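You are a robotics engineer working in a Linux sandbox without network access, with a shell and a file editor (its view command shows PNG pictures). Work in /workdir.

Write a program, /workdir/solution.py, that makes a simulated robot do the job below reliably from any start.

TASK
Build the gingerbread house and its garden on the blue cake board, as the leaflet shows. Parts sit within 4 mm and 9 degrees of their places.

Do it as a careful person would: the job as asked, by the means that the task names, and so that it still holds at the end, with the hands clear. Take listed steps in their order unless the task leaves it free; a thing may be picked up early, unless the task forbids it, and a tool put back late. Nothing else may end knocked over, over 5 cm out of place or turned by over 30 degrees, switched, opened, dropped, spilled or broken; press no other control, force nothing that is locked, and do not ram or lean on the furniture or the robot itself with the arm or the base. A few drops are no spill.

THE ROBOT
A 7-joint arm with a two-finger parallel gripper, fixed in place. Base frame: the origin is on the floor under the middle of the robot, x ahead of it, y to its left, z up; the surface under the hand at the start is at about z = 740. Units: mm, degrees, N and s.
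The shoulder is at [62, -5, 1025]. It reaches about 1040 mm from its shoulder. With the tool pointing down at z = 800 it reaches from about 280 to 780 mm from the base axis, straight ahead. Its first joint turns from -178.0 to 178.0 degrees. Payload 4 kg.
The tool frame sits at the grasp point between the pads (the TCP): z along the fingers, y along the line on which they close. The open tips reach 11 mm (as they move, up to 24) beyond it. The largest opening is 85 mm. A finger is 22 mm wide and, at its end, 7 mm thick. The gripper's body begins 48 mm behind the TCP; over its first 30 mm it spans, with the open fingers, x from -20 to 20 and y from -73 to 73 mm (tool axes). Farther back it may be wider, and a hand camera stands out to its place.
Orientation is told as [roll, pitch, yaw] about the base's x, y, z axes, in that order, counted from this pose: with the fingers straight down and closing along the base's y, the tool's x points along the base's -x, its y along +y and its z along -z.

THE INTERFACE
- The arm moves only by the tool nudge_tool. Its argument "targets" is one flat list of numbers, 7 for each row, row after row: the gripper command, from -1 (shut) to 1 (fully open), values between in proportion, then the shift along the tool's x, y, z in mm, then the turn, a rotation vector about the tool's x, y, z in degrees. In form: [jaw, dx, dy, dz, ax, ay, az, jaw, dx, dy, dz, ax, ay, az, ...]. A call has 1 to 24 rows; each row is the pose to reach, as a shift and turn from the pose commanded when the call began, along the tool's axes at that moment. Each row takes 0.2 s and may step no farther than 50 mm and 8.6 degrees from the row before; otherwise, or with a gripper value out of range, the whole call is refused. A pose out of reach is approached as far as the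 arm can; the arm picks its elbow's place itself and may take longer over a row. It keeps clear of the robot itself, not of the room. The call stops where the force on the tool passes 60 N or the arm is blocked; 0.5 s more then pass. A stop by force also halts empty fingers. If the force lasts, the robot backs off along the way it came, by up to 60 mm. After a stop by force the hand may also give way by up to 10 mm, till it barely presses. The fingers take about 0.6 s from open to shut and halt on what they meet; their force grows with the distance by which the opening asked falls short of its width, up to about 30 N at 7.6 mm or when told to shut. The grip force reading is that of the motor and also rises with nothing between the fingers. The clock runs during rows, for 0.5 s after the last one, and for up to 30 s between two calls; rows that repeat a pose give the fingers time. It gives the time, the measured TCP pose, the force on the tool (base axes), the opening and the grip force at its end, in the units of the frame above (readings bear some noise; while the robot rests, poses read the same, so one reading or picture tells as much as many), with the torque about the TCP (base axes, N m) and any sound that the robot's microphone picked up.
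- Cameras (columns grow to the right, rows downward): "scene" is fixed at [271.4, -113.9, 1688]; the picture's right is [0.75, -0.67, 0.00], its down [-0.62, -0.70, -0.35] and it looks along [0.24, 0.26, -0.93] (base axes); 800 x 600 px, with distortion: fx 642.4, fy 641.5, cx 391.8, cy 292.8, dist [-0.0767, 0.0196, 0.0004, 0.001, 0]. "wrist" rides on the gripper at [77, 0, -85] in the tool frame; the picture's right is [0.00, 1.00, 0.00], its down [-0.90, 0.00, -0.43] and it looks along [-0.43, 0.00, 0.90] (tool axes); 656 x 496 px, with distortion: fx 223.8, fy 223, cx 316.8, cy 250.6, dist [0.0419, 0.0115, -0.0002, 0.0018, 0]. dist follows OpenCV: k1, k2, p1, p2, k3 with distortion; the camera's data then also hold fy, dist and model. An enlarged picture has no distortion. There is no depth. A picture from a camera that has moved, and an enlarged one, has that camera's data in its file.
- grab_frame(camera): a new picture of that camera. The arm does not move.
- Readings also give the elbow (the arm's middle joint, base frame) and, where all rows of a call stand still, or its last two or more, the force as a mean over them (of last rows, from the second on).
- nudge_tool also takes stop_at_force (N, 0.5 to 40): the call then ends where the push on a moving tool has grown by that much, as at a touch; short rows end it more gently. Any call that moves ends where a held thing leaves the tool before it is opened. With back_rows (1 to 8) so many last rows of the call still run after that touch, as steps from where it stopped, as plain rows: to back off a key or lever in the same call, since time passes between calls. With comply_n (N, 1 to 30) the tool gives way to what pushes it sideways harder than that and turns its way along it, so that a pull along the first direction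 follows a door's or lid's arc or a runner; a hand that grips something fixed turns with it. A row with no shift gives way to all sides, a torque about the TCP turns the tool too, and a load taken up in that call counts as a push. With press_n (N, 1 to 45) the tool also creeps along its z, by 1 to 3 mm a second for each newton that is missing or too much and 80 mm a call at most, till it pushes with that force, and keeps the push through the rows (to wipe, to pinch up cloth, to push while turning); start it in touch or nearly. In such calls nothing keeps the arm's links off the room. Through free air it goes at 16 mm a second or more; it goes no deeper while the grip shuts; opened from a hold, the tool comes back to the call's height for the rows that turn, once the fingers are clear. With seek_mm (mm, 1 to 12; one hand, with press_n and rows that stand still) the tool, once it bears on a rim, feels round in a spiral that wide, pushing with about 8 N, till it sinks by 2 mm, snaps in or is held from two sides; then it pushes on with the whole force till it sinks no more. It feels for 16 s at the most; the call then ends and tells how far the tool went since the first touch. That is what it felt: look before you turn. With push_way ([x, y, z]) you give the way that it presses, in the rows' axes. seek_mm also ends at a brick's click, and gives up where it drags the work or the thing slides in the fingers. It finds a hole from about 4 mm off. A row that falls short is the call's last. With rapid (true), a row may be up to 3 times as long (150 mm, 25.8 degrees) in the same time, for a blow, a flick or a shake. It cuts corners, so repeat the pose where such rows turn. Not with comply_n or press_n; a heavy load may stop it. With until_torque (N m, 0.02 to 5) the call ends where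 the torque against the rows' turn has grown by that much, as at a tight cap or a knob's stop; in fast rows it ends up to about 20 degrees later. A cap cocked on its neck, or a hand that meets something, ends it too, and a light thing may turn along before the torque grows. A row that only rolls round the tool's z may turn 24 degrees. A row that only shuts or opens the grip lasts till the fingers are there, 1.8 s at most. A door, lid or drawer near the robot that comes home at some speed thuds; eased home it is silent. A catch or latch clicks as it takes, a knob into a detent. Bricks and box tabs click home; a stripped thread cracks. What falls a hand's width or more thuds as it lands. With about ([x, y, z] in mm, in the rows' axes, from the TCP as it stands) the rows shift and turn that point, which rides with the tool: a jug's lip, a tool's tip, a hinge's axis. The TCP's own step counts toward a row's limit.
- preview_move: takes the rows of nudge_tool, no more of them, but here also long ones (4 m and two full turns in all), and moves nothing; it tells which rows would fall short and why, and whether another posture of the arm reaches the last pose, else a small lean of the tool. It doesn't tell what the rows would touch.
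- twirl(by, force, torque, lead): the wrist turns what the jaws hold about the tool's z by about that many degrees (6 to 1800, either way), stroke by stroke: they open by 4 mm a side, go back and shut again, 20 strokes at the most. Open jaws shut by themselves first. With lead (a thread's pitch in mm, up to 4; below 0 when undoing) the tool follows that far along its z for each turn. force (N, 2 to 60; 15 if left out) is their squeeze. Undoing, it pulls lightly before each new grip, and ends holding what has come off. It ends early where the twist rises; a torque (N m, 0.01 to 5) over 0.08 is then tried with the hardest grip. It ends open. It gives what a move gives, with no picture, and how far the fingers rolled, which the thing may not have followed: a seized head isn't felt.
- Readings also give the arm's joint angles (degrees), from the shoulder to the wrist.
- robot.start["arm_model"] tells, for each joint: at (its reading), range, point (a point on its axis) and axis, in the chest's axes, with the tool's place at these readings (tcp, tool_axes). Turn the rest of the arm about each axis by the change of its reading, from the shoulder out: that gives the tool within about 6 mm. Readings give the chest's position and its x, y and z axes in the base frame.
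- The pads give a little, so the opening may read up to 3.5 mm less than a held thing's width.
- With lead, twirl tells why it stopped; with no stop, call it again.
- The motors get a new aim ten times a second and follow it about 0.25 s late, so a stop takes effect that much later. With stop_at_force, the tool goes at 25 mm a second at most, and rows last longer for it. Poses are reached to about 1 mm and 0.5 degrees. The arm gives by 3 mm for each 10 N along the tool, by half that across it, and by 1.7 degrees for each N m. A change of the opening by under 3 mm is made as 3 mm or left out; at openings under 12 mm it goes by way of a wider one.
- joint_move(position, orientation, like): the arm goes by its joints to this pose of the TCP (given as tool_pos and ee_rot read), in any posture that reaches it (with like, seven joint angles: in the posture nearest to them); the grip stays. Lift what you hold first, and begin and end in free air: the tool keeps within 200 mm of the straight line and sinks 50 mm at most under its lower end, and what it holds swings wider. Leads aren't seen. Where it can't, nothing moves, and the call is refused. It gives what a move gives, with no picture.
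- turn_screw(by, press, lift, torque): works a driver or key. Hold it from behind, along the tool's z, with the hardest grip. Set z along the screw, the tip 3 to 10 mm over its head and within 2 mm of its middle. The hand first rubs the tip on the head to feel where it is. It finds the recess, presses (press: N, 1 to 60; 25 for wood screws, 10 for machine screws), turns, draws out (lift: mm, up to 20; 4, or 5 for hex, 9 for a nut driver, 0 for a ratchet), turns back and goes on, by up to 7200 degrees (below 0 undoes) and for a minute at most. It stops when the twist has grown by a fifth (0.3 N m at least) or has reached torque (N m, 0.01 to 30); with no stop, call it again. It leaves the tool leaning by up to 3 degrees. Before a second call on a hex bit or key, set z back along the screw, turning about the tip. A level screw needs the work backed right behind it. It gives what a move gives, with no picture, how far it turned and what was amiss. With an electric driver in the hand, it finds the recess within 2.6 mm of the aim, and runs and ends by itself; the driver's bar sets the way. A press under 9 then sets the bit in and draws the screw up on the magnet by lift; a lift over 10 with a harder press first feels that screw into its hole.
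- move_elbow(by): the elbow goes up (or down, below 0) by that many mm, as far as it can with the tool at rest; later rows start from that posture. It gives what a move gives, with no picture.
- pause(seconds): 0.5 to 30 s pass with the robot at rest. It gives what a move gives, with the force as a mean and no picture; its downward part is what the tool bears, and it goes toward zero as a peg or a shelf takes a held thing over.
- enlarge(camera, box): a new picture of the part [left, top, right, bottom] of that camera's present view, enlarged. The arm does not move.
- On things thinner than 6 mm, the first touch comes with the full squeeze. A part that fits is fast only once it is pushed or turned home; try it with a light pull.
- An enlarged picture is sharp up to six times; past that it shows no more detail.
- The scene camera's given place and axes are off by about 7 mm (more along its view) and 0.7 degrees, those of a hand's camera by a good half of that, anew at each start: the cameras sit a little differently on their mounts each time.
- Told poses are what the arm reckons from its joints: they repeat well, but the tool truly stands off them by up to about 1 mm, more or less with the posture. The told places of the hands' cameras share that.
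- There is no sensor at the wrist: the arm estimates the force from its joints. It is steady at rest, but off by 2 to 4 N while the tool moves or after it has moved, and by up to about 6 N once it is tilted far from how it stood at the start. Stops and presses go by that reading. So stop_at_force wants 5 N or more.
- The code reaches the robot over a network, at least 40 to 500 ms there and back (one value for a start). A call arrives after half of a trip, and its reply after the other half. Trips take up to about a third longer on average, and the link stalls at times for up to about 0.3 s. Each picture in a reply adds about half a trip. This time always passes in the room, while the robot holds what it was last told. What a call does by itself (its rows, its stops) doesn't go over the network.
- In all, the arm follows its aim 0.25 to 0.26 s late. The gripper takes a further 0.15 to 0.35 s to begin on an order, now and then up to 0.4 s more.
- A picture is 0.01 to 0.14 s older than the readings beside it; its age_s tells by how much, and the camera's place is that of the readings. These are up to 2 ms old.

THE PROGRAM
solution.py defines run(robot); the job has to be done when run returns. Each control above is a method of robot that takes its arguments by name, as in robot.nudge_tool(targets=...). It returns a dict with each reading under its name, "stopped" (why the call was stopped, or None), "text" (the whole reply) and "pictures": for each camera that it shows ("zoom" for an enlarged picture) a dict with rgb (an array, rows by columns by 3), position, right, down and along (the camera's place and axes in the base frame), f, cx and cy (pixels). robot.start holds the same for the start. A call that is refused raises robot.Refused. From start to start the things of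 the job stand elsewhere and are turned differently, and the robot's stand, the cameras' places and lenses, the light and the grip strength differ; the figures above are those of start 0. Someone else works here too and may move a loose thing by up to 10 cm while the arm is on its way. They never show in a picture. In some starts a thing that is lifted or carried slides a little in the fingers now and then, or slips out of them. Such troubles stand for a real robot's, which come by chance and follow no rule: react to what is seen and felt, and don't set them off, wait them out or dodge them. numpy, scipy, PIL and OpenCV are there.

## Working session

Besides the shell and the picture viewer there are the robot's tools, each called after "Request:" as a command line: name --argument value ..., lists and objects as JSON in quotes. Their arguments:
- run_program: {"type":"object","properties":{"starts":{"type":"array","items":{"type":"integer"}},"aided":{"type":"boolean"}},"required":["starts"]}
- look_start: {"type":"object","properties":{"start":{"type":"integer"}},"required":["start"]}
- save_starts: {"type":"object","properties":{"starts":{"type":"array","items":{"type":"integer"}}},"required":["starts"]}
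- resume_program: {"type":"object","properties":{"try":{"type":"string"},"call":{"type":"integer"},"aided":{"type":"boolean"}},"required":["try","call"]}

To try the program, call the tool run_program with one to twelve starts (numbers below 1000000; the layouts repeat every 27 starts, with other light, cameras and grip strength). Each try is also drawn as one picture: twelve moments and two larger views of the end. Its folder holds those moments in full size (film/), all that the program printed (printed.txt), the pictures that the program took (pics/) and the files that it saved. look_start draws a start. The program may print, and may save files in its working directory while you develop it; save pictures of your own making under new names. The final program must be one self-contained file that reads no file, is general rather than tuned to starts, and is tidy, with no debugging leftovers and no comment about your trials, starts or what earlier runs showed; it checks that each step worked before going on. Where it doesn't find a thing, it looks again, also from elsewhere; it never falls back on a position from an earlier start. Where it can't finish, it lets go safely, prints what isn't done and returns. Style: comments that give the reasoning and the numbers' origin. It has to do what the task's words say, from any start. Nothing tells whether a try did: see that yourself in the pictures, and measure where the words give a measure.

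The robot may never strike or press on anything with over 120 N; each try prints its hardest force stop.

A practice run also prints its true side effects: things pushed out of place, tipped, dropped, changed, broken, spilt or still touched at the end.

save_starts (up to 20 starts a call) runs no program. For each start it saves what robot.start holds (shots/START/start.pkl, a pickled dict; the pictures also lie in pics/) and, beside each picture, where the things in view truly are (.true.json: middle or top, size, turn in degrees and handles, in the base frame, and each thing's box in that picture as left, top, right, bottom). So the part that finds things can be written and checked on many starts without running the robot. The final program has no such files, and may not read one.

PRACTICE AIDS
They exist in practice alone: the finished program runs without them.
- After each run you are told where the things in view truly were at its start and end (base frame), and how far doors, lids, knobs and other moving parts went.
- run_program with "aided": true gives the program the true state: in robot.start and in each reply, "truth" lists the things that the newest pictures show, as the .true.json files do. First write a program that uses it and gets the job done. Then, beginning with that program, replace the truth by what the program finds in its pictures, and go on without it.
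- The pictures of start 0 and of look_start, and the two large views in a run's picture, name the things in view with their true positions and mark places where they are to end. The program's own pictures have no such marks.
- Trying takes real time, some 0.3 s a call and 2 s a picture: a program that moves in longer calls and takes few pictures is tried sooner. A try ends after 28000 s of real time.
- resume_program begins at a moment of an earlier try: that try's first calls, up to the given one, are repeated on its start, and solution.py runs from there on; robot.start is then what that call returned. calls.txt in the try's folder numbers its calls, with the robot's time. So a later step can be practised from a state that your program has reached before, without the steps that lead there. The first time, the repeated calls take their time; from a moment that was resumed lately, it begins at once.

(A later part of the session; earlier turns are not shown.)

```bash
cd /workdir && cat src/g_finder.py
```

```text
from f_bench import *  # DEV

# ------------------------------------------------------------------ finding things

GOOD = 0.55        # a right pose has over this share of its outline on the pictures' edges
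SLIP = 0.55        # mm; a held part that stays put seems to move by 0.2 mm at most from picture to picture
ON_TABLE = (8, 8, 0.3, 0.03, 0.03, 3)     # the freedom of a slab that lies on the table
ON_MOUNT = (4, 4, 6, 0.5, 0.5, 0.5)       # the hand camera's told pose is off by about 4 mm and 0.4 degrees

SLAB = Solid(BOARD.shapes[:1])
# For the first search: the board's top in a rim of table, and the foot of the leaflet on the table.
RIMMED_BOARD = Pattern(*[("blue", (-130, -117, 0), (130, 117, 0))] * 4,
                       *[("wood", (s * 132, -130, -13), (s * 145, 130, -13)) for s in (-1, 1)],
                       *[("wood", (-130, s * 120, -13), (130, s * 133, -13)) for s in (-1, 1)])
LEAFLET_FOOT = Pattern(*[("white", (s * 208, 1, 2), (s * x, 9, 18)) for s in (-1, 1) for x in (0, 170)],
                       *[("wood", (s * 210, -20, 0), (0, -2, 0)) for s in (-1, 1)],
                       *[("wood", (s * 214, -5, 0), (s * 245, 9, 18)) for s in (-1, 1)])


def bounds(solid, T, more=0.0):
    """The corners of a box around a solid."""
    return apply(T, list(itertools.product(*zip(solid.low - more, solid.high + more))))


def levelled(T, z):
    return pose((*T[:2, 3], z), z=heading(T))


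def surface(solid, T):
    return apply(T, solid.patches(200)[0])


def stayed(part, T):
    """Whether a pose is the part's known one, but for the errors of measurement."""
    return np.all(np.less(part.kind.error(T, part.T), (2.5, 4)))


def merit(found):
    return found.support


def best_fit(solid, starts, views, freedom, others=(), reaches=(5,), pivot=None):
    """The best of the fits from each of some poses. A wide scan can be led astray by
    shadows and a narrow one can fall short, so more than one reach may be tried."""
    fits = [fit(solid, T, views, freedom, others, reach, T @ pose(solid.middle) if pivot is None else pivot)
            for T in starts for reach in reaches]
    return max(fits, key=merit, default=Fit(None))


def blue_patch(picture):
    """Where a picture shows a light blue patch as large as the board, or None."""
    view = View(picture, camera_pose(picture))
    cells = np.mgrid[-1000:1000:10, -1000:1000:10].transpose(1, 2, 0)
    uv = view.project(np.dstack([cells, np.full(cells.shape[:2], BOARD_TOP)]))
    # The floor and the clothes have blue in them too, but are darker than the picture's average.
    light = view.smooth(1.0)[..., 2] > np.median(view.rgb)
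    blue = sample(view.colour("blue") * light, uv)
    share = cv2.blur(blue, (19, 19)) - 0.7 * cv2.blur(blue, (45, 45))
    best = np.unravel_index(share.argmax(), share.shape)
    return np.r_[cells[best], TABLE_TOP] if share[best] > 0.2 else None


class Finder:
    """Finds the things on the bench and keeps the bench's account of them up to date."""

    def __init__(self, bench):
        self.bench, self.arm = bench, bench.arm

    def climb(self, height):
        """Lift the hand to a height. Beside the robot's body the arm may not get all the way;
        240 mm will do, as the house is 153 mm high and a move by the joints sinks 50 mm at most."""
        arm = self.arm
        try:
            if arm.T[2, 3] < height - 10:
                arm.follow([arm.chain.drawn_in(shifted(arm.T, (height - arm.T[2, 3]) * Z))])
        except Setback:
            if arm.T[2, 3] < TABLE_TOP + 240:
                raise

    def overview(self, spot):
        """Three wide pictures around a spot, from well above the leaflet's top."""
        reach = np.clip(np.hypot(*spot[:2]) - 220, 390, 520)
        bearing = np.degrees(np.arctan2(spot[1], spot[0]))
        # The nearer end comes first, but the other one if the arm has just balked.
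        way = 1 if (np.degrees(self.arm.q[0]) < bearing) != self.arm.cramped else -1
        views = []
        for turn in (-22, 0, 22):
            T = pose(z=bearing + way * turn) @ pose((reach, 0, TABLE_TOP + 360), z=180) @ DOWN @ pose(y=20)
            if self.bench.leaflet.T is None or self.arm.cramped:
                # Till it is known where the leaflet stands, and to go by the joints, the hand has to be above it.
                self.climb(T[2, 3])
                self.arm.unwind(T)
            self.bench.travel(T)
            views.append(self.bench.look(apply(T @ self.arm.camera, [(-78, -100, 100), (78, 15, 100)]), 0))
        return views

    def spots_to_try(self):
        """Where the board may be: by the first pictures, by the scene camera once the arm
        has moved, and at last all around the front of the robot."""
        for picture in self.arm.robot.start["pictures"].values():
            yield blue_patch(picture)
        for bearing in (0, 70, -70):
            yield apply(pose(z=bearing), 550 * X)
            yield blue_patch(self.arm.call("grab_frame", camera="scene")["pictures"]["scene"])

    def find_board(self, views, centre, reach, mount=None):
        """Find the board by its outline first, as the rails are too much alike to be matched
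        from far off; then they tell which way round it lies. mount is as for fit()."""
        clues = Clues(views)
        places = clues.spots("blue", grid(centre, reach, 15, [BOARD_TOP]), 50, 120)
        slabs = clues.hunt(RIMMED_BOARD, spun(0 * Z, places, 10), (10, 10, 0, 0, 0, 5), keep=1, count=400)
        fits = [fit(SLAB, T @ pose(z=turn), views, ON_TABLE, reach=20, mount=mount) for T in slabs for turn in (0, 90)]
        slab = max(fits, key=merit, default=Fit(None))
        log("slab", slab)  # DEV
        if slab.quality < GOOD:
            return False
        self.remount(slab.mount, views)
        found = best_fit(BOARD, [slab.T, slab.T @ pose(z=180)], views, ON_TABLE, reaches=[4])
        log("board", found, untwist(slab.mount))  # DEV
        self.bench.move(self.bench.board, levelled(found.T, BOARD_TOP))
        return True

    def remount(self, correction, views):
        self.arm.mount = self.arm.mount @ correction
        for view in views:
            view.T = view.T @ correction

    def packed(self, holder):
        """The parts that are still on a holder, as one solid in the holder's frame. The
        small ones are left out, as they may have been knocked off."""
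        parts = [p for p in self.bench.parts if p.base is holder and p.solid.radius > 36]
        return joined([(p.solid, p.rest) for p in parts]) if parts else None

    def survey(self):
        """Find everything, and learn how the hand camera sits on its mount."""
        bench, arm = self.bench, self.arm
        for thing in bench.things:
            thing.T = None
        arm.jaw(85)
        for spot in self.spots_to_try():
            if spot is not None:
                views = self.overview(spot)
                for view in views:
                    view.wobble = 2.0       # the camera's mount isn't known yet
                # The table fills most of these pictures.
                self.balance(views, np.concatenate([v.chroma()[::8, ::8].reshape(-1, 2) for v in views]), WOOD_CHROMA)
                if self.find_board(views, spot, 350, ON_MOUNT):
                    break
        else:
            raise Setback("the board isn't to be seen")
        top = apply(bench.board.T, grid(0 * Z, 110, 8, [0]))
        shades = [sample(v.chroma(), v.project(top[v.sees(top)])) for v in views]
        self.balance(views, np.concatenate(shades), BLUE_CHROMA)
        for part in bench.parts:
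            part.base = part.holder
        self.find_leaflet(views)
        for holder in (bench.slotted, bench.flat):
            self.find_holder(holder, views)
        show("overview", views, bench.around(bench.leaflet))  # DEV
        views += self.calibrate(views)
        self.find_leaflet(views[:3])
        # A holder that was partly out of the pictures may have been taken the wrong way round.
        for holder in (bench.slotted, bench.flat):
            views += bench.tour(apply(holder.T, grid(0 * Z, 1, 0.1, [0]) * [230, 110, 0]), 2, [holder])
            self.find_holder(holder, views)
        self.take_stock(views)

    def take_stock(self, views=None):
        """Check on everything from above, and look for what isn't where it was."""
        bench = self.bench
        if views is None:
            views = self.overview(bench.board.T[:3, 3])
            self.follow_board(views)
            for holder in (bench.slotted, bench.flat):
                self.follow_holder(holder, views)
        missing = []
        for part in bench.parts:
            if part is not bench.held and part.T is not None:
                found = self.refit(part, views)
                if found.quality > GOOD:
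                    # What was measured from near by stands, unless the part seems to have moved.
                    if part.base is not bench.board:
                        part.T = found.T
                    elif not stayed(part, found.T):
                        part.T, part.base = found.T, None
                # Built parts hide and shade each other, so it takes more to call one of them gone.
                elif found.count > 15 and found.quality < (0.25 if part.base is bench.board else GOOD):
                    missing.append((part, found.quality))
        for part, _ in missing:
            part.last, part.T, part.base = part.T, None, None
        for part in bench.parts:
            if part is not bench.held and part.T is None:
                self.search(part, views, bench.board.T[:3, 3], 450)
        for part, quality in missing:
            if part.T is None and quality > 0.25:
                part.T = part.last
        show("stock", views, bench.around(bench.leaflet))  # DEV

    def follow_board(self, views):
        bench = self.bench
        found = fit(BOARD, bench.board.T, views, ON_TABLE, bench.around(bench.board, bench.leaflet), reach=5)
        log("board", found)  # DEV
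        if found.quality > GOOD:
            bench.move(bench.board, levelled(found.T, BOARD_TOP))
        elif not self.find_board(views, bench.board.T[:3, 3], 200):
            raise Setback("the board isn't to be seen")

    def follow_holder(self, holder, views):
        """A holder is much the colour of the table, so it is found by the parts on it."""
        bench, packed = self.bench, self.packed(holder)
        if packed is None:
            return
        found = fit(packed, holder.T, views, ON_TABLE, reach=8)
        if found.quality < 0.45:
            places = grid(apply(holder.T, packed.middle), 130, 8, [holder.T[2, 3] + packed.middle[2]])
            poses = spun(packed.middle, places, 6)
            poses = poses[angle(poses[:, :3, 0], holder.T[:3, 0]) < 50]
            clues = Clues(views, bench.around(*[p for p in bench.parts if p.base is holder]))
            starts = clues.hunt(packed, poses, (6, 6, 0, 0, 0, 3), keep=3, count=300)
            found = best_fit(packed, starts, views, ON_TABLE, reaches=[7])
        log(holder.name, found)  # DEV
        if found.quality > 0.45:
            bench.move(holder, levelled(found.T, TABLE_TOP + HOLDER_THICK))

    def find_leaflet(self, views):
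        """It stands behind the board and faces the robot."""
        centre, clues = self.bench.board.T[:3, 3], Clues(views)
        poses = spun(0 * Z, grid(centre, 380, 12, [TABLE_TOP]), 6)
        back = poses[:, :3, 1]
        poses = poses[(angle(back, poses[:, :3, 3] - centre) < 30) & (angle(back, centre * [1, 1, 0]) < 60)]
        self.bench.leaflet.T = clues.hunt(LEAFLET_FOOT, poses, (8, 8, 0, 0, 0, 3), keep=1, count=240)[0]

    def find_holder(self, holder, views):
        """The trees mark the slotted holder, and a roof's knob the flat one."""
        bench, level = self.bench, TABLE_TOP + HOLDER_THICK
        colour, anchor = ("green", (0, 0, 25)) if holder is bench.slotted else ("red", (-35, 0, 18))
        parts = [part for part in bench.parts if part.holder is holder]
        clues = Clues(views, bench.around(holder, *parts))
        places = clues.spots(colour, grid(bench.board.T[:3, 3], 450, 8, [level + anchor[2]]), 3, 2000)
        starts = clues.hunt(self.packed(holder), spun(anchor, places, 6), (8, 8, 0, 0, 0, 3), keep=3, count=300)
        found = best_fit(self.packed(holder), starts, views, ON_TABLE, reaches=[7])
        log(holder.name, found)  # DEV
        if found.quality < 0.3:
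            raise Setback(f"the {holder.name} isn't to be seen")
        holder.T = levelled(found.T, level)
        for part in parts:
            part.T = holder.T @ part.rest

    def balance(self, views, shades, known):
        """Take the camera's colour cast from the shades of a surface of known colour."""
        self.arm.cast = np.clip(self.arm.cast + np.median(shades, 0) - known, -0.25, 0.25)
        for view in views:
            view.cast = self.arm.cast
            view.forget()

    def calibrate(self, distant):
        """Solve for the board's pose and the camera's mount together, from four sides and
        from afar. Here too the bare slab comes first."""
        bench = self.bench
        views = bench.tour(surface(BOARD, bench.board.T), 4, [bench.board], turning=True) + distant
        for view in distant:
            view.wobble = 0.6
        for solid, reach in ((SLAB, 20), (SLAB, 6), (BOARD, 3), (BOARD, 1.5)):
            found = fit(solid, levelled(bench.board.T, BOARD_TOP), views, ON_TABLE, reach=reach, mount=ON_MOUNT)
            log("calibrated", found, untwist(found.mount))  # DEV
            bench.board.T = found.T
            self.remount(found.mount, views)
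        if found.quality < GOOD:
            raise Setback("the board moved while it was being measured")
        return views[:-len(distant)]

    def refit(self, part, views, freedom=None):
        """The pose of a part that should be resting where it was last known."""
        freedom = freedom or ((2, 2, 0.7, 3, 3, 3) if part.kind.round else (2, 2, 0.5, 0.6, 0.3, 1.5))
        others = self.bench.around(part, self.bench.leaflet)
        found = best_fit(part.solid, [part.T], views, freedom, others, (2, 4))
        log("confirm", part.name, found)  # DEV
        return found

    def confirm(self, part, view, freedom=None, least=GOOD):
        found = self.refit(part, [view], freedom)
        if found.quality > least and found.count > 10:
            part.T = found.T
        return part.T is found.T

    def measure(self, part, views, others):
        """The pose of a part that may have tipped a little. Among like-coloured neighbours a
        wrong pose can fit well, so one counts for less the more it cuts into them or has moved."""
        def likelihood(found):
            depth = -room(apply(found.T, part.solid.skin(4)[0]), others)
            distance, turn = part.kind.error(found.T, part.T)
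            moved = 0 if part.kind.round else distance + turn
            return found.support + 0.1 * found.weakest - 0.2 * max(depth - 1.3, 0) - 0.008 * moved

        fits = [best_fit(part.solid, [T], views, (3, 3, 3, 6, 6, 6), others, [reach])
                for T in part.kind.tipped(part.T) for reach in (2, 5)]
        # Rails hide a plate's foot, but they also keep it from going sideways.
        if part.kind.flat:
            fits.append(best_fit(part.solid, [part.T], views, (1.5, 0.4, 0.4, 1, 0.5, 1), others, (1.5, 3), part.T))
        return max(fits, key=likelihood)

    def study(self, part, views=()):
        """Measure a part that may have tipped or shifted, from near by and from two sides, or
        from two more if those leave a doubt. views are any pictures of it that there are already."""
        bench, expected, views, settled = self.bench, part.T, list(views), 0
        others, face = bench.around(part, bench.leaflet), expected[:3, 1] if part.kind.flat else None
        built = part.kind.error(expected, bench.board.T @ part.goal)[0] < 30
        for count in (2, 4):
            views += bench.tour(surface(part.solid, expected), count - len(views), [part], views, face=face)
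            # On the board, it is measured against the board in each picture.
            for view in views[settled:] if built else []:
                found = self.fit_board(view, expected)
                if found.quality > GOOD:
                    view.shift(bench.board.T @ inv(found.T))
            settled = len(views)
            found = self.measure(part, views, others)
            log("study", part.name, found, true_off(part, found.T))  # DEV
            show("study " + part.name, views, [(part.solid, found.T)])  # DEV
            # A fit that stays where the part was left needs less support from the pictures.
            still = stayed(part, found.T)
            if found.quality > (0.5 if still else 0.7):
                part.T = part.kind.plain(found.T)
                return
            if count == 4 or not still or found.quality < 0.3:
                if self.search(part, views, expected[:3, 3], 110):
                    return
        part.last, part.T = expected, None
        raise Setback("it isn't where it was")

    def seek(self, part):
        """Look from three more sides around where a lost part was last known to be."""
        centre = np.r_[part.last[:2, 3], TABLE_TOP]
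        views = self.bench.tour(grid(centre, 160, 25, [BOARD_TOP + 10]), 3)
        if not self.search(part, views, centre, 250):
            raise Setback("it isn't to be seen")

    def fit_board(self, view, place):
        """The board as one view shows it, best known around a place on it."""
        bench = self.bench
        found = best_fit(BOARD, [bench.board.T], [view], (2, 2, 0.2, 0.03, 0.03, 0.5),
                         bench.around(bench.board, bench.leaflet), (1.2, 3), pose(place[:3, 3]))
        log("board", found)  # DEV
        return found

    def check_board(self, view, place):
        """Refine the board's pose around a place on it."""
        found = self.fit_board(view, place)
        if found.quality > GOOD:
            self.bench.move(self.bench.board, levelled(found.T, BOARD_TOP))
        return found.quality > GOOD

    def check_hold(self, view, pushed=False):
        """Measure how the held part sits in the fingers; False if it can't be made out.

        The camera sees a plate edge on, and can't tell how far that has slid along its line
        of sight. Other parts are also looked for where they would be after a slide: down by
        their weight, or up if they may have been pushed against something.
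        """
        bench, part, grip = self.bench, self.bench.held, self.bench.grip
        tool, others = view.T @ inv(self.arm.camera), bench.around(bench.leaflet)
        bare = copy.copy(view)
        bare.screens = view.screens[:1]

        def after(drops, shift):
            starts = [shifted(tool @ bench.gripped, -drop * Z) for drop in drops]
            return best_fit(part.solid, starts, [bare], (*shift, *grip.contact.play), others, (2, 4), tool @ grip.pivot)

        found = after([0], (1, 0.5, 0.7))
        log("hold", "q%.2f/%.2f s%.2f n%d" % (found.quality, found.weakest, found.support, found.count), untwist(inv(tool @ grip.pivot) @ found.T @ grip.T @ grip.pivot), true_off(part, found.T))  # DEV
        if not part.kind.flat:
            slid = after([-3, -6, -9, -12] if pushed else [2, 5, 8], (2, 0.5, 2))
            if slid.quality > 0.7 and slid.support > found.support + 0.12:
                log("slid", "q%.2f/%.2f s%.2f n%d" % (slid.quality, slid.weakest, slid.support, slid.count), untwist(inv(tool @ grip.pivot) @ slid.T @ grip.T @ grip.pivot), true_off(part, slid.T))  # DEV
                found, bench.gripped = slid, inv(tool) @ slid.T
        if found.quality > GOOD:
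            bench.in_hand = inv(tool) @ (self.find_stick(found.T, bare) if part.kind.round and not pushed else found.T)
        return found.quality > GOOD

    def find_stick(self, T, view):
        """The pose of a held lollipop whose head is as at T. It may have turned by some degrees as the
        pads closed, and its grey stick hardly shows before a socket or a rail. So it is looked
        for at several leans, and in all the pictures since the head last shifted in the fingers."""
        bench = self.bench
        tool = view.T @ inv(self.arm.camera)
        if bench.slip(inv(tool) @ T) > SLIP:
            bench.glimpses = []
        for earlier in bench.glimpses:
            earlier.shift(view.T @ inv(earlier.T))
        bench.glimpses.append(view)
        upright = shifted(tool @ bench.gripped, T[:3, 3] - (tool @ bench.gripped)[:3, 3])
        fits = []
        for x, y in itertools.product((0, -4, 4), repeat=2):
            found = fit(bench.held.solid, upright @ pose(x=x, y=y), bench.glimpses, (0.3, 0.3, 0.3, 3, 3, 0.1), reach=3)
            # Each point that is on an edge speaks for a lean, and each that isn't against it; a hidden one does neither.
            evidence = found.support * (found.count + 15) - 0.2 * found.count
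            fits.append((evidence - (angle(found.T[:3, 2], upright[:3, 2]) / 5) ** 2, found.T))
        return max(fits, key=lambda pair: pair[0])[1]

    def search(self, part, views, centre, reach):
        """Look through the views for a part that may be lying anywhere within reach."""
        bench, kind = self.bench, part.kind
        others = bench.around(part, bench.leaflet)
        clues = Clues(views, bench.around(part), part.solid.radius)
        places = clues.spots(kind.colour, grid(centre, reach, 5, TABLE_TOP + np.arange(5, 80, 6)), 4, 400)
        if kind.round:
            # First the head, then the way its stick points.
            heads = clues.hunt(Solid(part.solid.shapes[:1]), spun(0 * Z, places, 360), (4, 4, 4, 0, 0, 0), keep=2)
            stances = [pose(y=lean) for lean in range(0, 140, 6)]
            starts = [T for H in heads
                      for T in clues.hunt(part.solid, spun(0 * Z, [H[:3, 3]], 6, stances), (1, 1, 1, 3, 3, 3), keep=2)]
        else:
            # Most often it rests level on the table or a slab, but it may also lean on something.
            middle = part.solid.middle
            level = [shifted(S, -apply(S, middle) * [1, 1, 0]) for S in kind.stances]
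            starts = clues.hunt(part.solid, spun(0 * Z, bench.ground(places), 15, level), (4, 4, 0, 0, 0, 8), keep=4)
            starts += clues.hunt(part.solid, spun(middle, places, 20, kind.stances), (4, 4, 4, 6, 6, 10), keep=6)
        fits = [best_fit(part.solid, [T], views, (4, 4, 4, 8, 8, 8), others, [4]) for T in starts]
        for f in fits: log("  candidate", f, room(surface(part.solid, f.T) + 2.5 * Z, others))  # DEV

        def possible(T):
            """It can't be inside other things, given that its height is known to 2.5 mm and
            the rest to 2, nor any higher than they could hold it."""
            points = surface(part.solid, T)
            return room(points + 2.5 * Z, others) > -2 and points[:, 2].min() < TABLE_TOP + 110

        fits = [f for f in fits if f.quality > GOOD and f.count > 20 and possible(f.T)]
        if fits:
            found = max(fits, key=merit)
            log("search", part.name, found, true_off(part, found.T))  # DEV
            part.T, part.base = kind.plain(found.T), None
        return bool(fits)
```

```bash
cd /workdir && cat src/c_vision.py
```

```text
from b_models import *  # DEV

# ------------------------------------------------------------------ pictures

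# Colours as ranges of u = log(red / green) and v = log(green / blue), which
# hardly change with shade. They hold once the camera's cast is taken out.
COLOURS = {
    "ginger": ((0.38, 0.90), (0.33, 3.0)),
    "green": ((-3.0, -0.20), (0.28, 3.0)),
    "blue": ((-0.50, -0.09), (-0.35, 0.0)),
    "white": ((-0.09, 0.13), (-0.10, 0.22)),
    "wood": ((0.10, 0.37), (0.19, 0.75)),
    "red": ((0.85, 3.0), (-0.60, 0.45)),
    "yellow": ((0.05, 0.45), (0.90, 5.0)),
}
# Toward its outline, glossy sugar mirrors its surroundings and pales to these.
PALE = {"red": ((0.15, 3.0), (-0.60, 0.20)), "yellow": ((-0.02, 0.45), (0.25, 5.0))}
BLUE_CHROMA = np.array([-0.20, -0.125])   # the board under neutral light
WOOD_CHROMA = np.array([0.12, 0.24])      # and the table


def within(value, low, high, soft=0.04):
    return np.clip(np.minimum(value - low, high - value) / (2 * soft) + 0.5, 0, 1)


def sample(image, uv):
    """The image at these pixel places, 0 outside it."""
    flat = uv.reshape(-1, 2).astype(np.float32)
    padded = np.zeros((-(-max(len(flat), 1) // 1024) * 1024, 2), np.float32)
    padded[:len(flat)] = flat
    out = cv2.remap(image, padded.reshape(-1, 1024, 2), None, cv2.INTER_LINEAR)
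    return out.reshape(-1, *image.shape[2:])[:len(flat)].reshape(uv.shape[:-1] + image.shape[2:])


def camera_pose(picture):
    T = np.eye(4)
    T[:3, :3] = Rotation.from_matrix(np.c_[picture["right"], picture["down"], picture["along"]]).as_matrix()
    T[:3, 3] = picture["position"]
    return T


class View:
    """An undistorted picture and the pose it was taken from.

    screens are the (solid, pose) pairs of the robot that may stand in its way;
    wobble is how far (mm) it may be shifted against other views.
    """

    def __init__(self, picture, T, cast=(0, 0), screens=(), wobble=0.3):
        self.rgb, self.f = picture["rgb"], picture["f"]
        self.centre = np.array([picture["cx"], picture["cy"]])
        self.size = np.array(self.rgb.shape[1::-1])
        self.T, self.cast, self.screens, self.wobble = T, cast, list(screens), wobble
        self._cache = {}

    @property
    def eye(self):
        return self.T[:3, 3]

    def project(self, points):
        p = (points - self.eye) @ self.T[:3, :3]
        return self.f * p[..., :2] / p[..., 2:].clip(1) + self.centre

    def scale(self, points):
        """Pixels per mm at these points."""
        return self.f / ((points - self.eye) @ self.T[:3, 2]).clip(1)

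    def frames(self, points, margin=3):
        uv = self.project(points)
        return np.all((uv > margin) & (uv < self.size - 1 - margin), -1)

    def sees(self, points, others=()):
        """Which points are in the picture with neither the robot nor others before them."""
        seen = self.frames(points)
        for things, depth in ((self.screens, -1.0), (others, 0.3)):
            for solid, T in things:
                i = np.flatnonzero(seen)
                if len(i):
                    back = inv(T)
                    seen[i] = ~solid.hides(apply(back, points[i]), apply(back, self.eye), depth)
        return seen

    def shift(self, by):
        """Correct the pose that the picture was taken from."""
        self.T, self.screens = by @ self.T, [(solid, by @ T) for solid, T in self.screens]

    def _kept(self, key, make):
        if key not in self._cache:
            self._cache[key] = make()
        return self._cache[key]

    @lru_cache(maxsize=12)
    def smooth(self, blur):
        return cv2.GaussianBlur(self.rgb.astype(np.float32), (0, 0), blur)

    def chroma(self):
        def make():
            log = np.log(self.smooth(1.0) + 6)
            return log[..., :2] - log[..., 1:] - np.float32(self.cast)
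        return self._kept("chroma", make)

    def colour(self, name):
        """How much each pixel is of this colour, 0 to 1."""
        def make():
            (u, v), uv = COLOURS[name], self.chroma()
            share = within(uv[..., 0], *u) * within(uv[..., 1], *v)
            # The black fingers are as colourless as icing.
            return share * within(self.smooth(1.0)[..., 1], 50, 999, 15) if name == "white" else share
        return self._kept(name, make)

    def cover(self, things, colour=None):
        """The pixels covered by these things, or by their shapes that may be of one colour."""
        mask = np.zeros(self.rgb.shape[:2], np.uint8)
        for solid, T in things:
            for shape in solid.shapes:
                if colour is None or shape.colour in (None, colour):
                    drawn = [self.project(apply(T, facet)).clip(-9000, 9000) for facet in shape.facets()]
                    if shape.half is None:
                        drawn = [cv2.convexHull(np.concatenate(drawn).astype(np.float32))]
                    for polygon in drawn:
                        cv2.fillPoly(mask, [np.round(polygon).astype(np.int32)], 1)
        return mask

    def forget(self):
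        self._cache = {}


# ------------------------------------------------------------------ fitting a solid to pictures

SWELL = 0.15       # mm by which blur may move a whole silhouette in or out


class Edges:
    """The edges of a solid that a view should show, in the solid's frame."""

    def __init__(self, solid, T, view, others):
        eye = apply(inv(T), view.eye)
        found = [(s.colour, *s.contour(eye)) for s in solid.shapes if s.colour in COLOURS]
        colour = np.concatenate([np.full(len(p), c) for c, p, _, _ in found])
        p, m, rim = (np.concatenate(c) for c in list(zip(*found))[1:])
        length, m = np.linalg.norm(m, axis=1), unit(m)
        # Both sides of an edge have to be in sight for it to be measured.
        seen = view.sees(apply(T, p + 0.15 * m), [(solid, T), *others])
        for side in (-0.8, 0.8):
            seen[seen] = view.sees(apply(T, p + side * m)[seen], others)
        self.view, self.colour, self.p, self.m, self.rim = view, colour[seen], p[seen], m[seen], rim[seen]
        self.length = length[seen]
        # A silhouette before something of its own colour need not show.
        self.plain = self.rim.copy()
        outside = view.project(apply(T, self.p + 0.8 * self.m))
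        for name in set(self.colour) & {"ginger", "green"}:
            self.plain &= (self.colour != name) | (sample(view.cover(others, name), outside) == 0)
        for name in set(self.colour) & set(PALE):
            i, beyond = self.colour == name, self.p + 0.3 * self.m
            own = Solid([s for s in solid.shapes if s.colour == name])
            self.rim[i] &= ~own.hides(beyond[i] + 40 * unit(beyond[i] - eye), eye, 0)
            self.plain &= self.rim

    def measure(self, T, reach):
        """Scan across each edge and score every place where the picture has one."""
        view, n = self.view, len(self.p)
        p, m = apply(T, self.p), self.m @ T[:3, :3].T
        self.pixel = 1 / view.scale(p)
        step = np.maximum(reach / 9, 0.8 * self.pixel)
        blur = float(np.clip(2 ** np.round(np.log2(np.median(step / self.pixel) * 0.7)), 0.5, 4))
        taps = np.arange(-13, 14)
        line = p[:, None] + (step[:, None] * taps)[..., None] * m[:, None]
        along = np.cross(m, unit(p - view.eye)) * np.maximum(self.pixel * 1.5, 0.35)[:, None]
        uv = np.stack([view.project(line + k * along[:, None]) for k in (-1, 0, 1)])
        rgb = sample(view.smooth(blur), uv).mean(0)
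        inside = np.zeros((n, len(taps)), np.float32)
        for name in set(self.colour):
            i = self.colour == name
            inside[i] = sample(view.colour(name), uv[:, i]).mean(0)
            if name in PALE:
                chroma = sample(view.chroma(), uv[:, i]).mean(0)
                pale = within(chroma[..., 0], *PALE[name][0]) * within(chroma[..., 1], *PALE[name][1])
                inside[i] = np.maximum(inside[i], 0.8 * pale)
        # A change of hue counts for more than one of brightness, which shadows also give.
        change = rgb[:, 2:] - rgb[:, :-2]
        level = rgb[:, 2:] + rgb[:, :-2] + 30
        relative = 2 * change / level
        # In deep shade the grain and its smoothing blur the edges, so these count for less.
        self.weight = self.length * (rgb[:, 10:17].max((1, 2)) / 80).clip(0.2, 1) ** 2
        contrast = np.abs(relative.mean(2)) + 3 * relative.std(2)
        strength = np.linalg.norm(change, axis=2) + 3 * (relative.std(2) * level.mean(2))
        a, b, c = strength[:, 1:-3], strength[:, 2:-2], strength[:, 3:-1]
        peak = (b >= a) & (b > c) & view.frames(line, 1)[:, 3:-3]
        self.places = step[:, None] * (taps[3:-3] + (0.5 * (a - c) / (a - 2 * b + c - 1e-6)).clip(-0.5, 0.5))
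        before = np.maximum(inside[:, :-6], inside[:, 1:-5])
        after = np.minimum(inside[:, 6:], inside[:, 5:-1])
        fitting = np.where(self.rim[:, None], (0.05 + before) * (1 - 0.65 * after), 0.4 * before * after)
        self.scores = peak * fitting * np.clip((contrast[:, 2:-2] - 0.03) / 0.15, 0, 1)

    def match(self, moved, spread):
        """For edges moved so far since the scan: the gap to the likeliest place, and its score."""
        gaps = self.places - moved[:, None]
        spread = np.maximum(spread, self.pixel)[:, None]
        best = np.argmax(self.scores / (1 + (gaps / spread) ** 2) ** 2, 1)
        rows = np.arange(len(best))
        return gaps[rows, best], self.scores[rows, best]


class Fit:
    """A pose found in pictures. quality is the share of the silhouette that lies on edges
    of the right colour, weakest the least such share on any of its sides, and count the number
    of edge points looked at. support is a finer measure, for choosing between fits: it
    also weighs how near and how clear the edges are. mount corrects the camera's pose."""

    def __init__(self, T, quality=0.0, weakest=0.0, count=0, support=0.0, mount=None):
        self.T, self.quality, self.weakest, self.count = T, quality, weakest, count
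        self.support, self.mount = support, mount


def levers(T, p, m):
    """How a small shift and turn in the frame T move the points p along m."""
    p, m = apply(inv(T), p), m @ T[:3, :3]
    return np.c_[m, np.radians(np.cross(p, m))]


def fit(solid, T, views, freedom, others=(), reach=4.0, pivot=None, mount=None):
    """Move a solid from T until its edges lie on those in the views.

    freedom gives how far it may be expected to shift and turn along the axes of
    pivot (by default its own). With mount, the same for the camera on its mount,
    which is then solved for as well. The scans narrow from reach to 0.8 mm.
    """
    grip = np.eye(4) if pivot is None else inv(T) @ pivot
    first = T @ grip
    spreads = [freedom, np.full(6, 1e-4) if mount is None else mount]
    spreads += [np.full(3, v.wobble if len(views) > 1 else 1e-4) for v in views]
    # Blur makes silhouettes look a little swollen or shrunk, which must not pass for distance.
    spreads.append([SWELL])
    stiffness = 1 / np.concatenate(spreads).astype(float) ** 2
    state = np.zeros(len(stiffness))
    reaches = [reach * 0.55 ** k for k in range(8) if reach * 0.55 ** k > 1.0] + [0.8, 0.8]
    edges = []
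    for k, span in enumerate(reaches):
        # A camera that is off by a pose sees what a true one would of a solid moved the other way.
        seen = [v.T @ inv(shifted(twist(state[6:12]), state[12 + 3 * i:15 + 3 * i])) @ inv(v.T) @ T
                for i, v in enumerate(views)]
        if k in (0, len(reaches) - 3):
            edges = [Edges(solid, S, v, [(o, S @ inv(T) @ P) for o, P in others]) for S, v in zip(seen, views)]
        used = []
        for i, (e, S) in enumerate(zip(edges, seen)):
            if len(e.p) > 3:
                e.measure(S, span)
                p, m = apply(S, e.p), e.m @ S[:3, :3].T
                J = np.zeros((len(p), len(state)))
                J[:, :6], J[:, 6:12] = levers(S @ grip, p, m), -levers(e.view.T, p, m)
                J[:, 12 + 3 * i:15 + 3 * i], J[:, -1] = J[:, 6:9], e.rim
                used.append((e, J))
        if not used:
            return Fit(T)
        step = np.zeros(len(state))
        for spread in span * np.array([0.8, 0.55, 0.4, 0.3]):
            H, g = np.diag(stiffness), -stiffness * state
            for e, J in used:
                gap, score = e.match(J @ step + e.rim * state[-1], spread)
                # Neighbouring points share their errors, hence the floor of 0.4 mm.
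                noise = 0.4 ** 2 + (1.5 * e.pixel) ** 2 + (0.5 * spread) ** 2
                w = e.weight * score / noise / (1 + (gap / np.maximum(spread, e.pixel)) ** 2) ** 2
                H, g = H + (J.T * w) @ J, g + (J.T * w) @ (gap + J @ step)
            step = np.linalg.solve(H, g)
        T = T @ grip @ twist(step[:6]) @ inv(grip)
        state = state + step
        state[:6] = untwist(inv(first) @ T @ grip)
    tally = []
    for e, J in used:
        gap, score = e.match(J[:, :-1] @ step[:-1] + e.rim * state[-1], 0.3)
        hit = (np.abs(gap) < np.maximum(0.6, 1.2 * e.pixel)) & (score > 0.12)
        right, down = (e.m @ T[:3, :3].T @ e.view.T[:3, :2]).T
        side = np.round(np.arctan2(down, right) / (np.pi / 2)) % 4
        close = score / (1 + (gap / np.maximum(0.4, e.pixel)) ** 2) ** 2
        tally.append(np.c_[hit * e.weight, close * e.weight, e.weight, side][e.plain])
    hits, close, weights, side = np.concatenate(tally).T
    sides = [hits[side == k].sum() / weights[side == k].sum() for k in range(4) if weights[side == k].sum() > 1.5]
    count = weights.sum()
    # The 15 makes a fit that rests on few points count for less.
    support = close.sum() / (count + 15)
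    return Fit(T, hits.sum() / max(count, 1), min(sides, default=0), count, support, twist(state[6:12]))


# ------------------------------------------------------------------ searching pictures for a solid

class Pattern:
    """Fields of colour seen from above, to be searched for like a solid. Each is given by its
    colour and two opposite corners, between which it rises along y; all count the same."""

    def __init__(self, *fields):
        self.colours = np.array([colour for colour, _, _ in fields])
        self.corners = np.array([corners for _, *corners in fields], float)
        self.middle, self.radius = self.corners.mean((0, 1)), np.abs(self.corners).max()

    def patches(self, count):
        field = np.arange(count) % len(self.colours)
        first, second = self.corners[field].transpose(1, 0, 2)
        shares = np.random.default_rng(0).random((count, 2))[:, [0, 1, 1]]
        return first + shares * (second - first), np.tile(Z, (count, 1)), self.colours[field]


class Clues:
    """Where some views show each colour, apart from what known things account for. If the
    size of what is sought is given, much larger patches (a basket, a card) count for little."""

    def __init__(self, views, known=(), size=None):
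        self.views, self.known, self.size, self.maps = views, known, size, {}

    def map(self, view, colour, blur):
        """+1 where the view has the colour, -1 where it hasn't and 0 where that tells
        nothing, smoothed over blur mm at the height of the work."""
        key = (id(view), colour, blur)
        if key not in self.maps:
            scale = view.f / max(60, view.eye[2] - TABLE_TOP - 30)
            if blur:
                # Only one smoothing is needed at a time, and the maps are large.
                self.maps = {k: kept for k, kept in self.maps.items() if k[2] in (0, blur)}
                self.maps[key] = cv2.GaussianBlur(self.map(view, colour, 0), (0, 0), blur * scale)
            else:
                taken = view.cover(self.known, colour) | view.cover(view.screens)
                free = 1 - cv2.dilate(taken, np.ones((int(2 * scale) * 2 + 1,) * 2, np.uint8))
                share = view.colour(colour) * free
                if self.size:
                    share = share * (1 - cv2.blur(share, (int(2.5 * self.size * scale) * 2 + 1,) * 2))
                self.maps[key] = 2 * share - free
        return self.maps[key]

    def spots(self, colour, points, blur, count):
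        """Those of the points at which the views agree best on this colour."""
        votes = np.array([sample(self.map(v, colour, blur), v.project(points)) for v in self.views])
        total = votes.sum(0) / np.sqrt(np.abs(votes).sum(0) + 1)
        best = np.argsort(-total)[:count]
        return points[best[total[best] > 0]]

    def likeness(self, solid, poses, blur, count=160):
        """For each pose, how well the solid's colours would cover those of the views.
        Each patch counts by the area that it turns to the camera."""
        points, normals, colours = solid.patches(count)
        total = np.zeros(len(poses))
        for first in range(0, len(poses), 4000):
            T = poses[first:first + 4000]
            for view in self.views:
                C = (inv(view.T) @ T).astype(np.float32)
                p = points.astype(np.float32) @ np.swapaxes(C[:, :3, :3], 1, 2) + C[:, None, :3, 3]
                uv = view.f * p[..., :2] / p[..., 2:].clip(1) + view.centre.astype(np.float32)
                way = -np.einsum("nji,nj->ni", C[:, :3, :3], unit(C[:, :3, 3]))
                facing = (way @ normals.T).clip(0)
                for colour in set(colours):
                    i = colours == colour
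                    shown = sample(self.map(view, colour, blur), uv[:, i])
                    total[first:first + 4000] += np.sum(shown * facing[:, i], 1)
        return total / len(points)

    def hunt(self, solid, poses, spread, keep=5, count=160):
        """The likeliest few poses of a solid, climbing from the best of those given.

        spread tells how far the given ones lie apart: shifts along, and turns
        about, the base's axes. Steps and smoothing shrink together.
        """
        if not len(poses):
            return []
        blur = max(1.0, 0.6 * spread[0])
        poses = distinct(solid, poses, self.likeness(solid, poses, blur, count), 4 * keep)
        random = np.random.default_rng(0)
        for share in (0.7, 0.5, 0.5, 0.3, 0.3, 0.15, 0.15):
            steps = random.normal(size=(len(poses), 40, 6)) * np.array(spread) * share
            steps[:, 0] = 0
            tries = np.repeat(poses[:, None], 40, 1)
            middles = apply(poses, [solid.middle])
            R = Rotation.from_rotvec(steps[..., 3:].reshape(-1, 3), degrees=True).as_matrix().reshape(-1, 40, 3, 3)
            tries[..., :3, :3] = R @ tries[..., :3, :3]
            tries[..., :3, 3] = middles + steps[..., :3] - tries[..., :3, :3] @ solid.middle
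            scores = self.likeness(solid, tries.reshape(-1, 4, 4), max(1.0, blur * share), 3 * count).reshape(-1, 40)
            poses = tries[np.arange(len(poses)), scores.argmax(1)]
        return list(distinct(solid, poses, scores.max(1), keep))


def distinct(solid, poses, scores, count):
    """The best poses, without those that nearly repeat a better one."""
    poses = poses[np.argsort(-scores)[:3000]]
    marks = apply(poses, [solid.middle, solid.middle + solid.radius * Z, solid.middle + solid.radius * X])
    chosen, free = [], np.ones(len(poses), bool)
    while free.any() and len(chosen) < count:
        chosen.append(free.argmax())
        free &= np.linalg.norm(marks - marks[chosen[-1]], axis=2).max(1) > 0.4 * solid.radius
    return poses[chosen]


def grid(centre, reach, step, levels):
    """Points step apart within reach of a centre, at each of the given heights."""
    xy = np.mgrid[-reach:reach:step, -reach:reach:step].reshape(2, -1).T
    xy = xy[np.linalg.norm(xy, axis=1) < reach] + centre[:2]
    return np.concatenate([np.c_[xy, np.full(len(xy), z)] for z in levels])


def spun(anchor, places, turn, stances=(np.eye(4),)):
    """All the poses with a solid's point anchor at one of the places: in each of the
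    stances and at headings turn degrees apart."""
    turns = np.array([pose(z=yaw) @ S @ pose(-np.array(anchor)) for S in stances for yaw in np.arange(0, 360, turn)])
    poses = np.repeat(turns[None], len(places), 0)
    poses[..., :3, 3] += np.reshape(places, (-1, 1, 3))
    return poses.reshape(-1, 4, 4)
```

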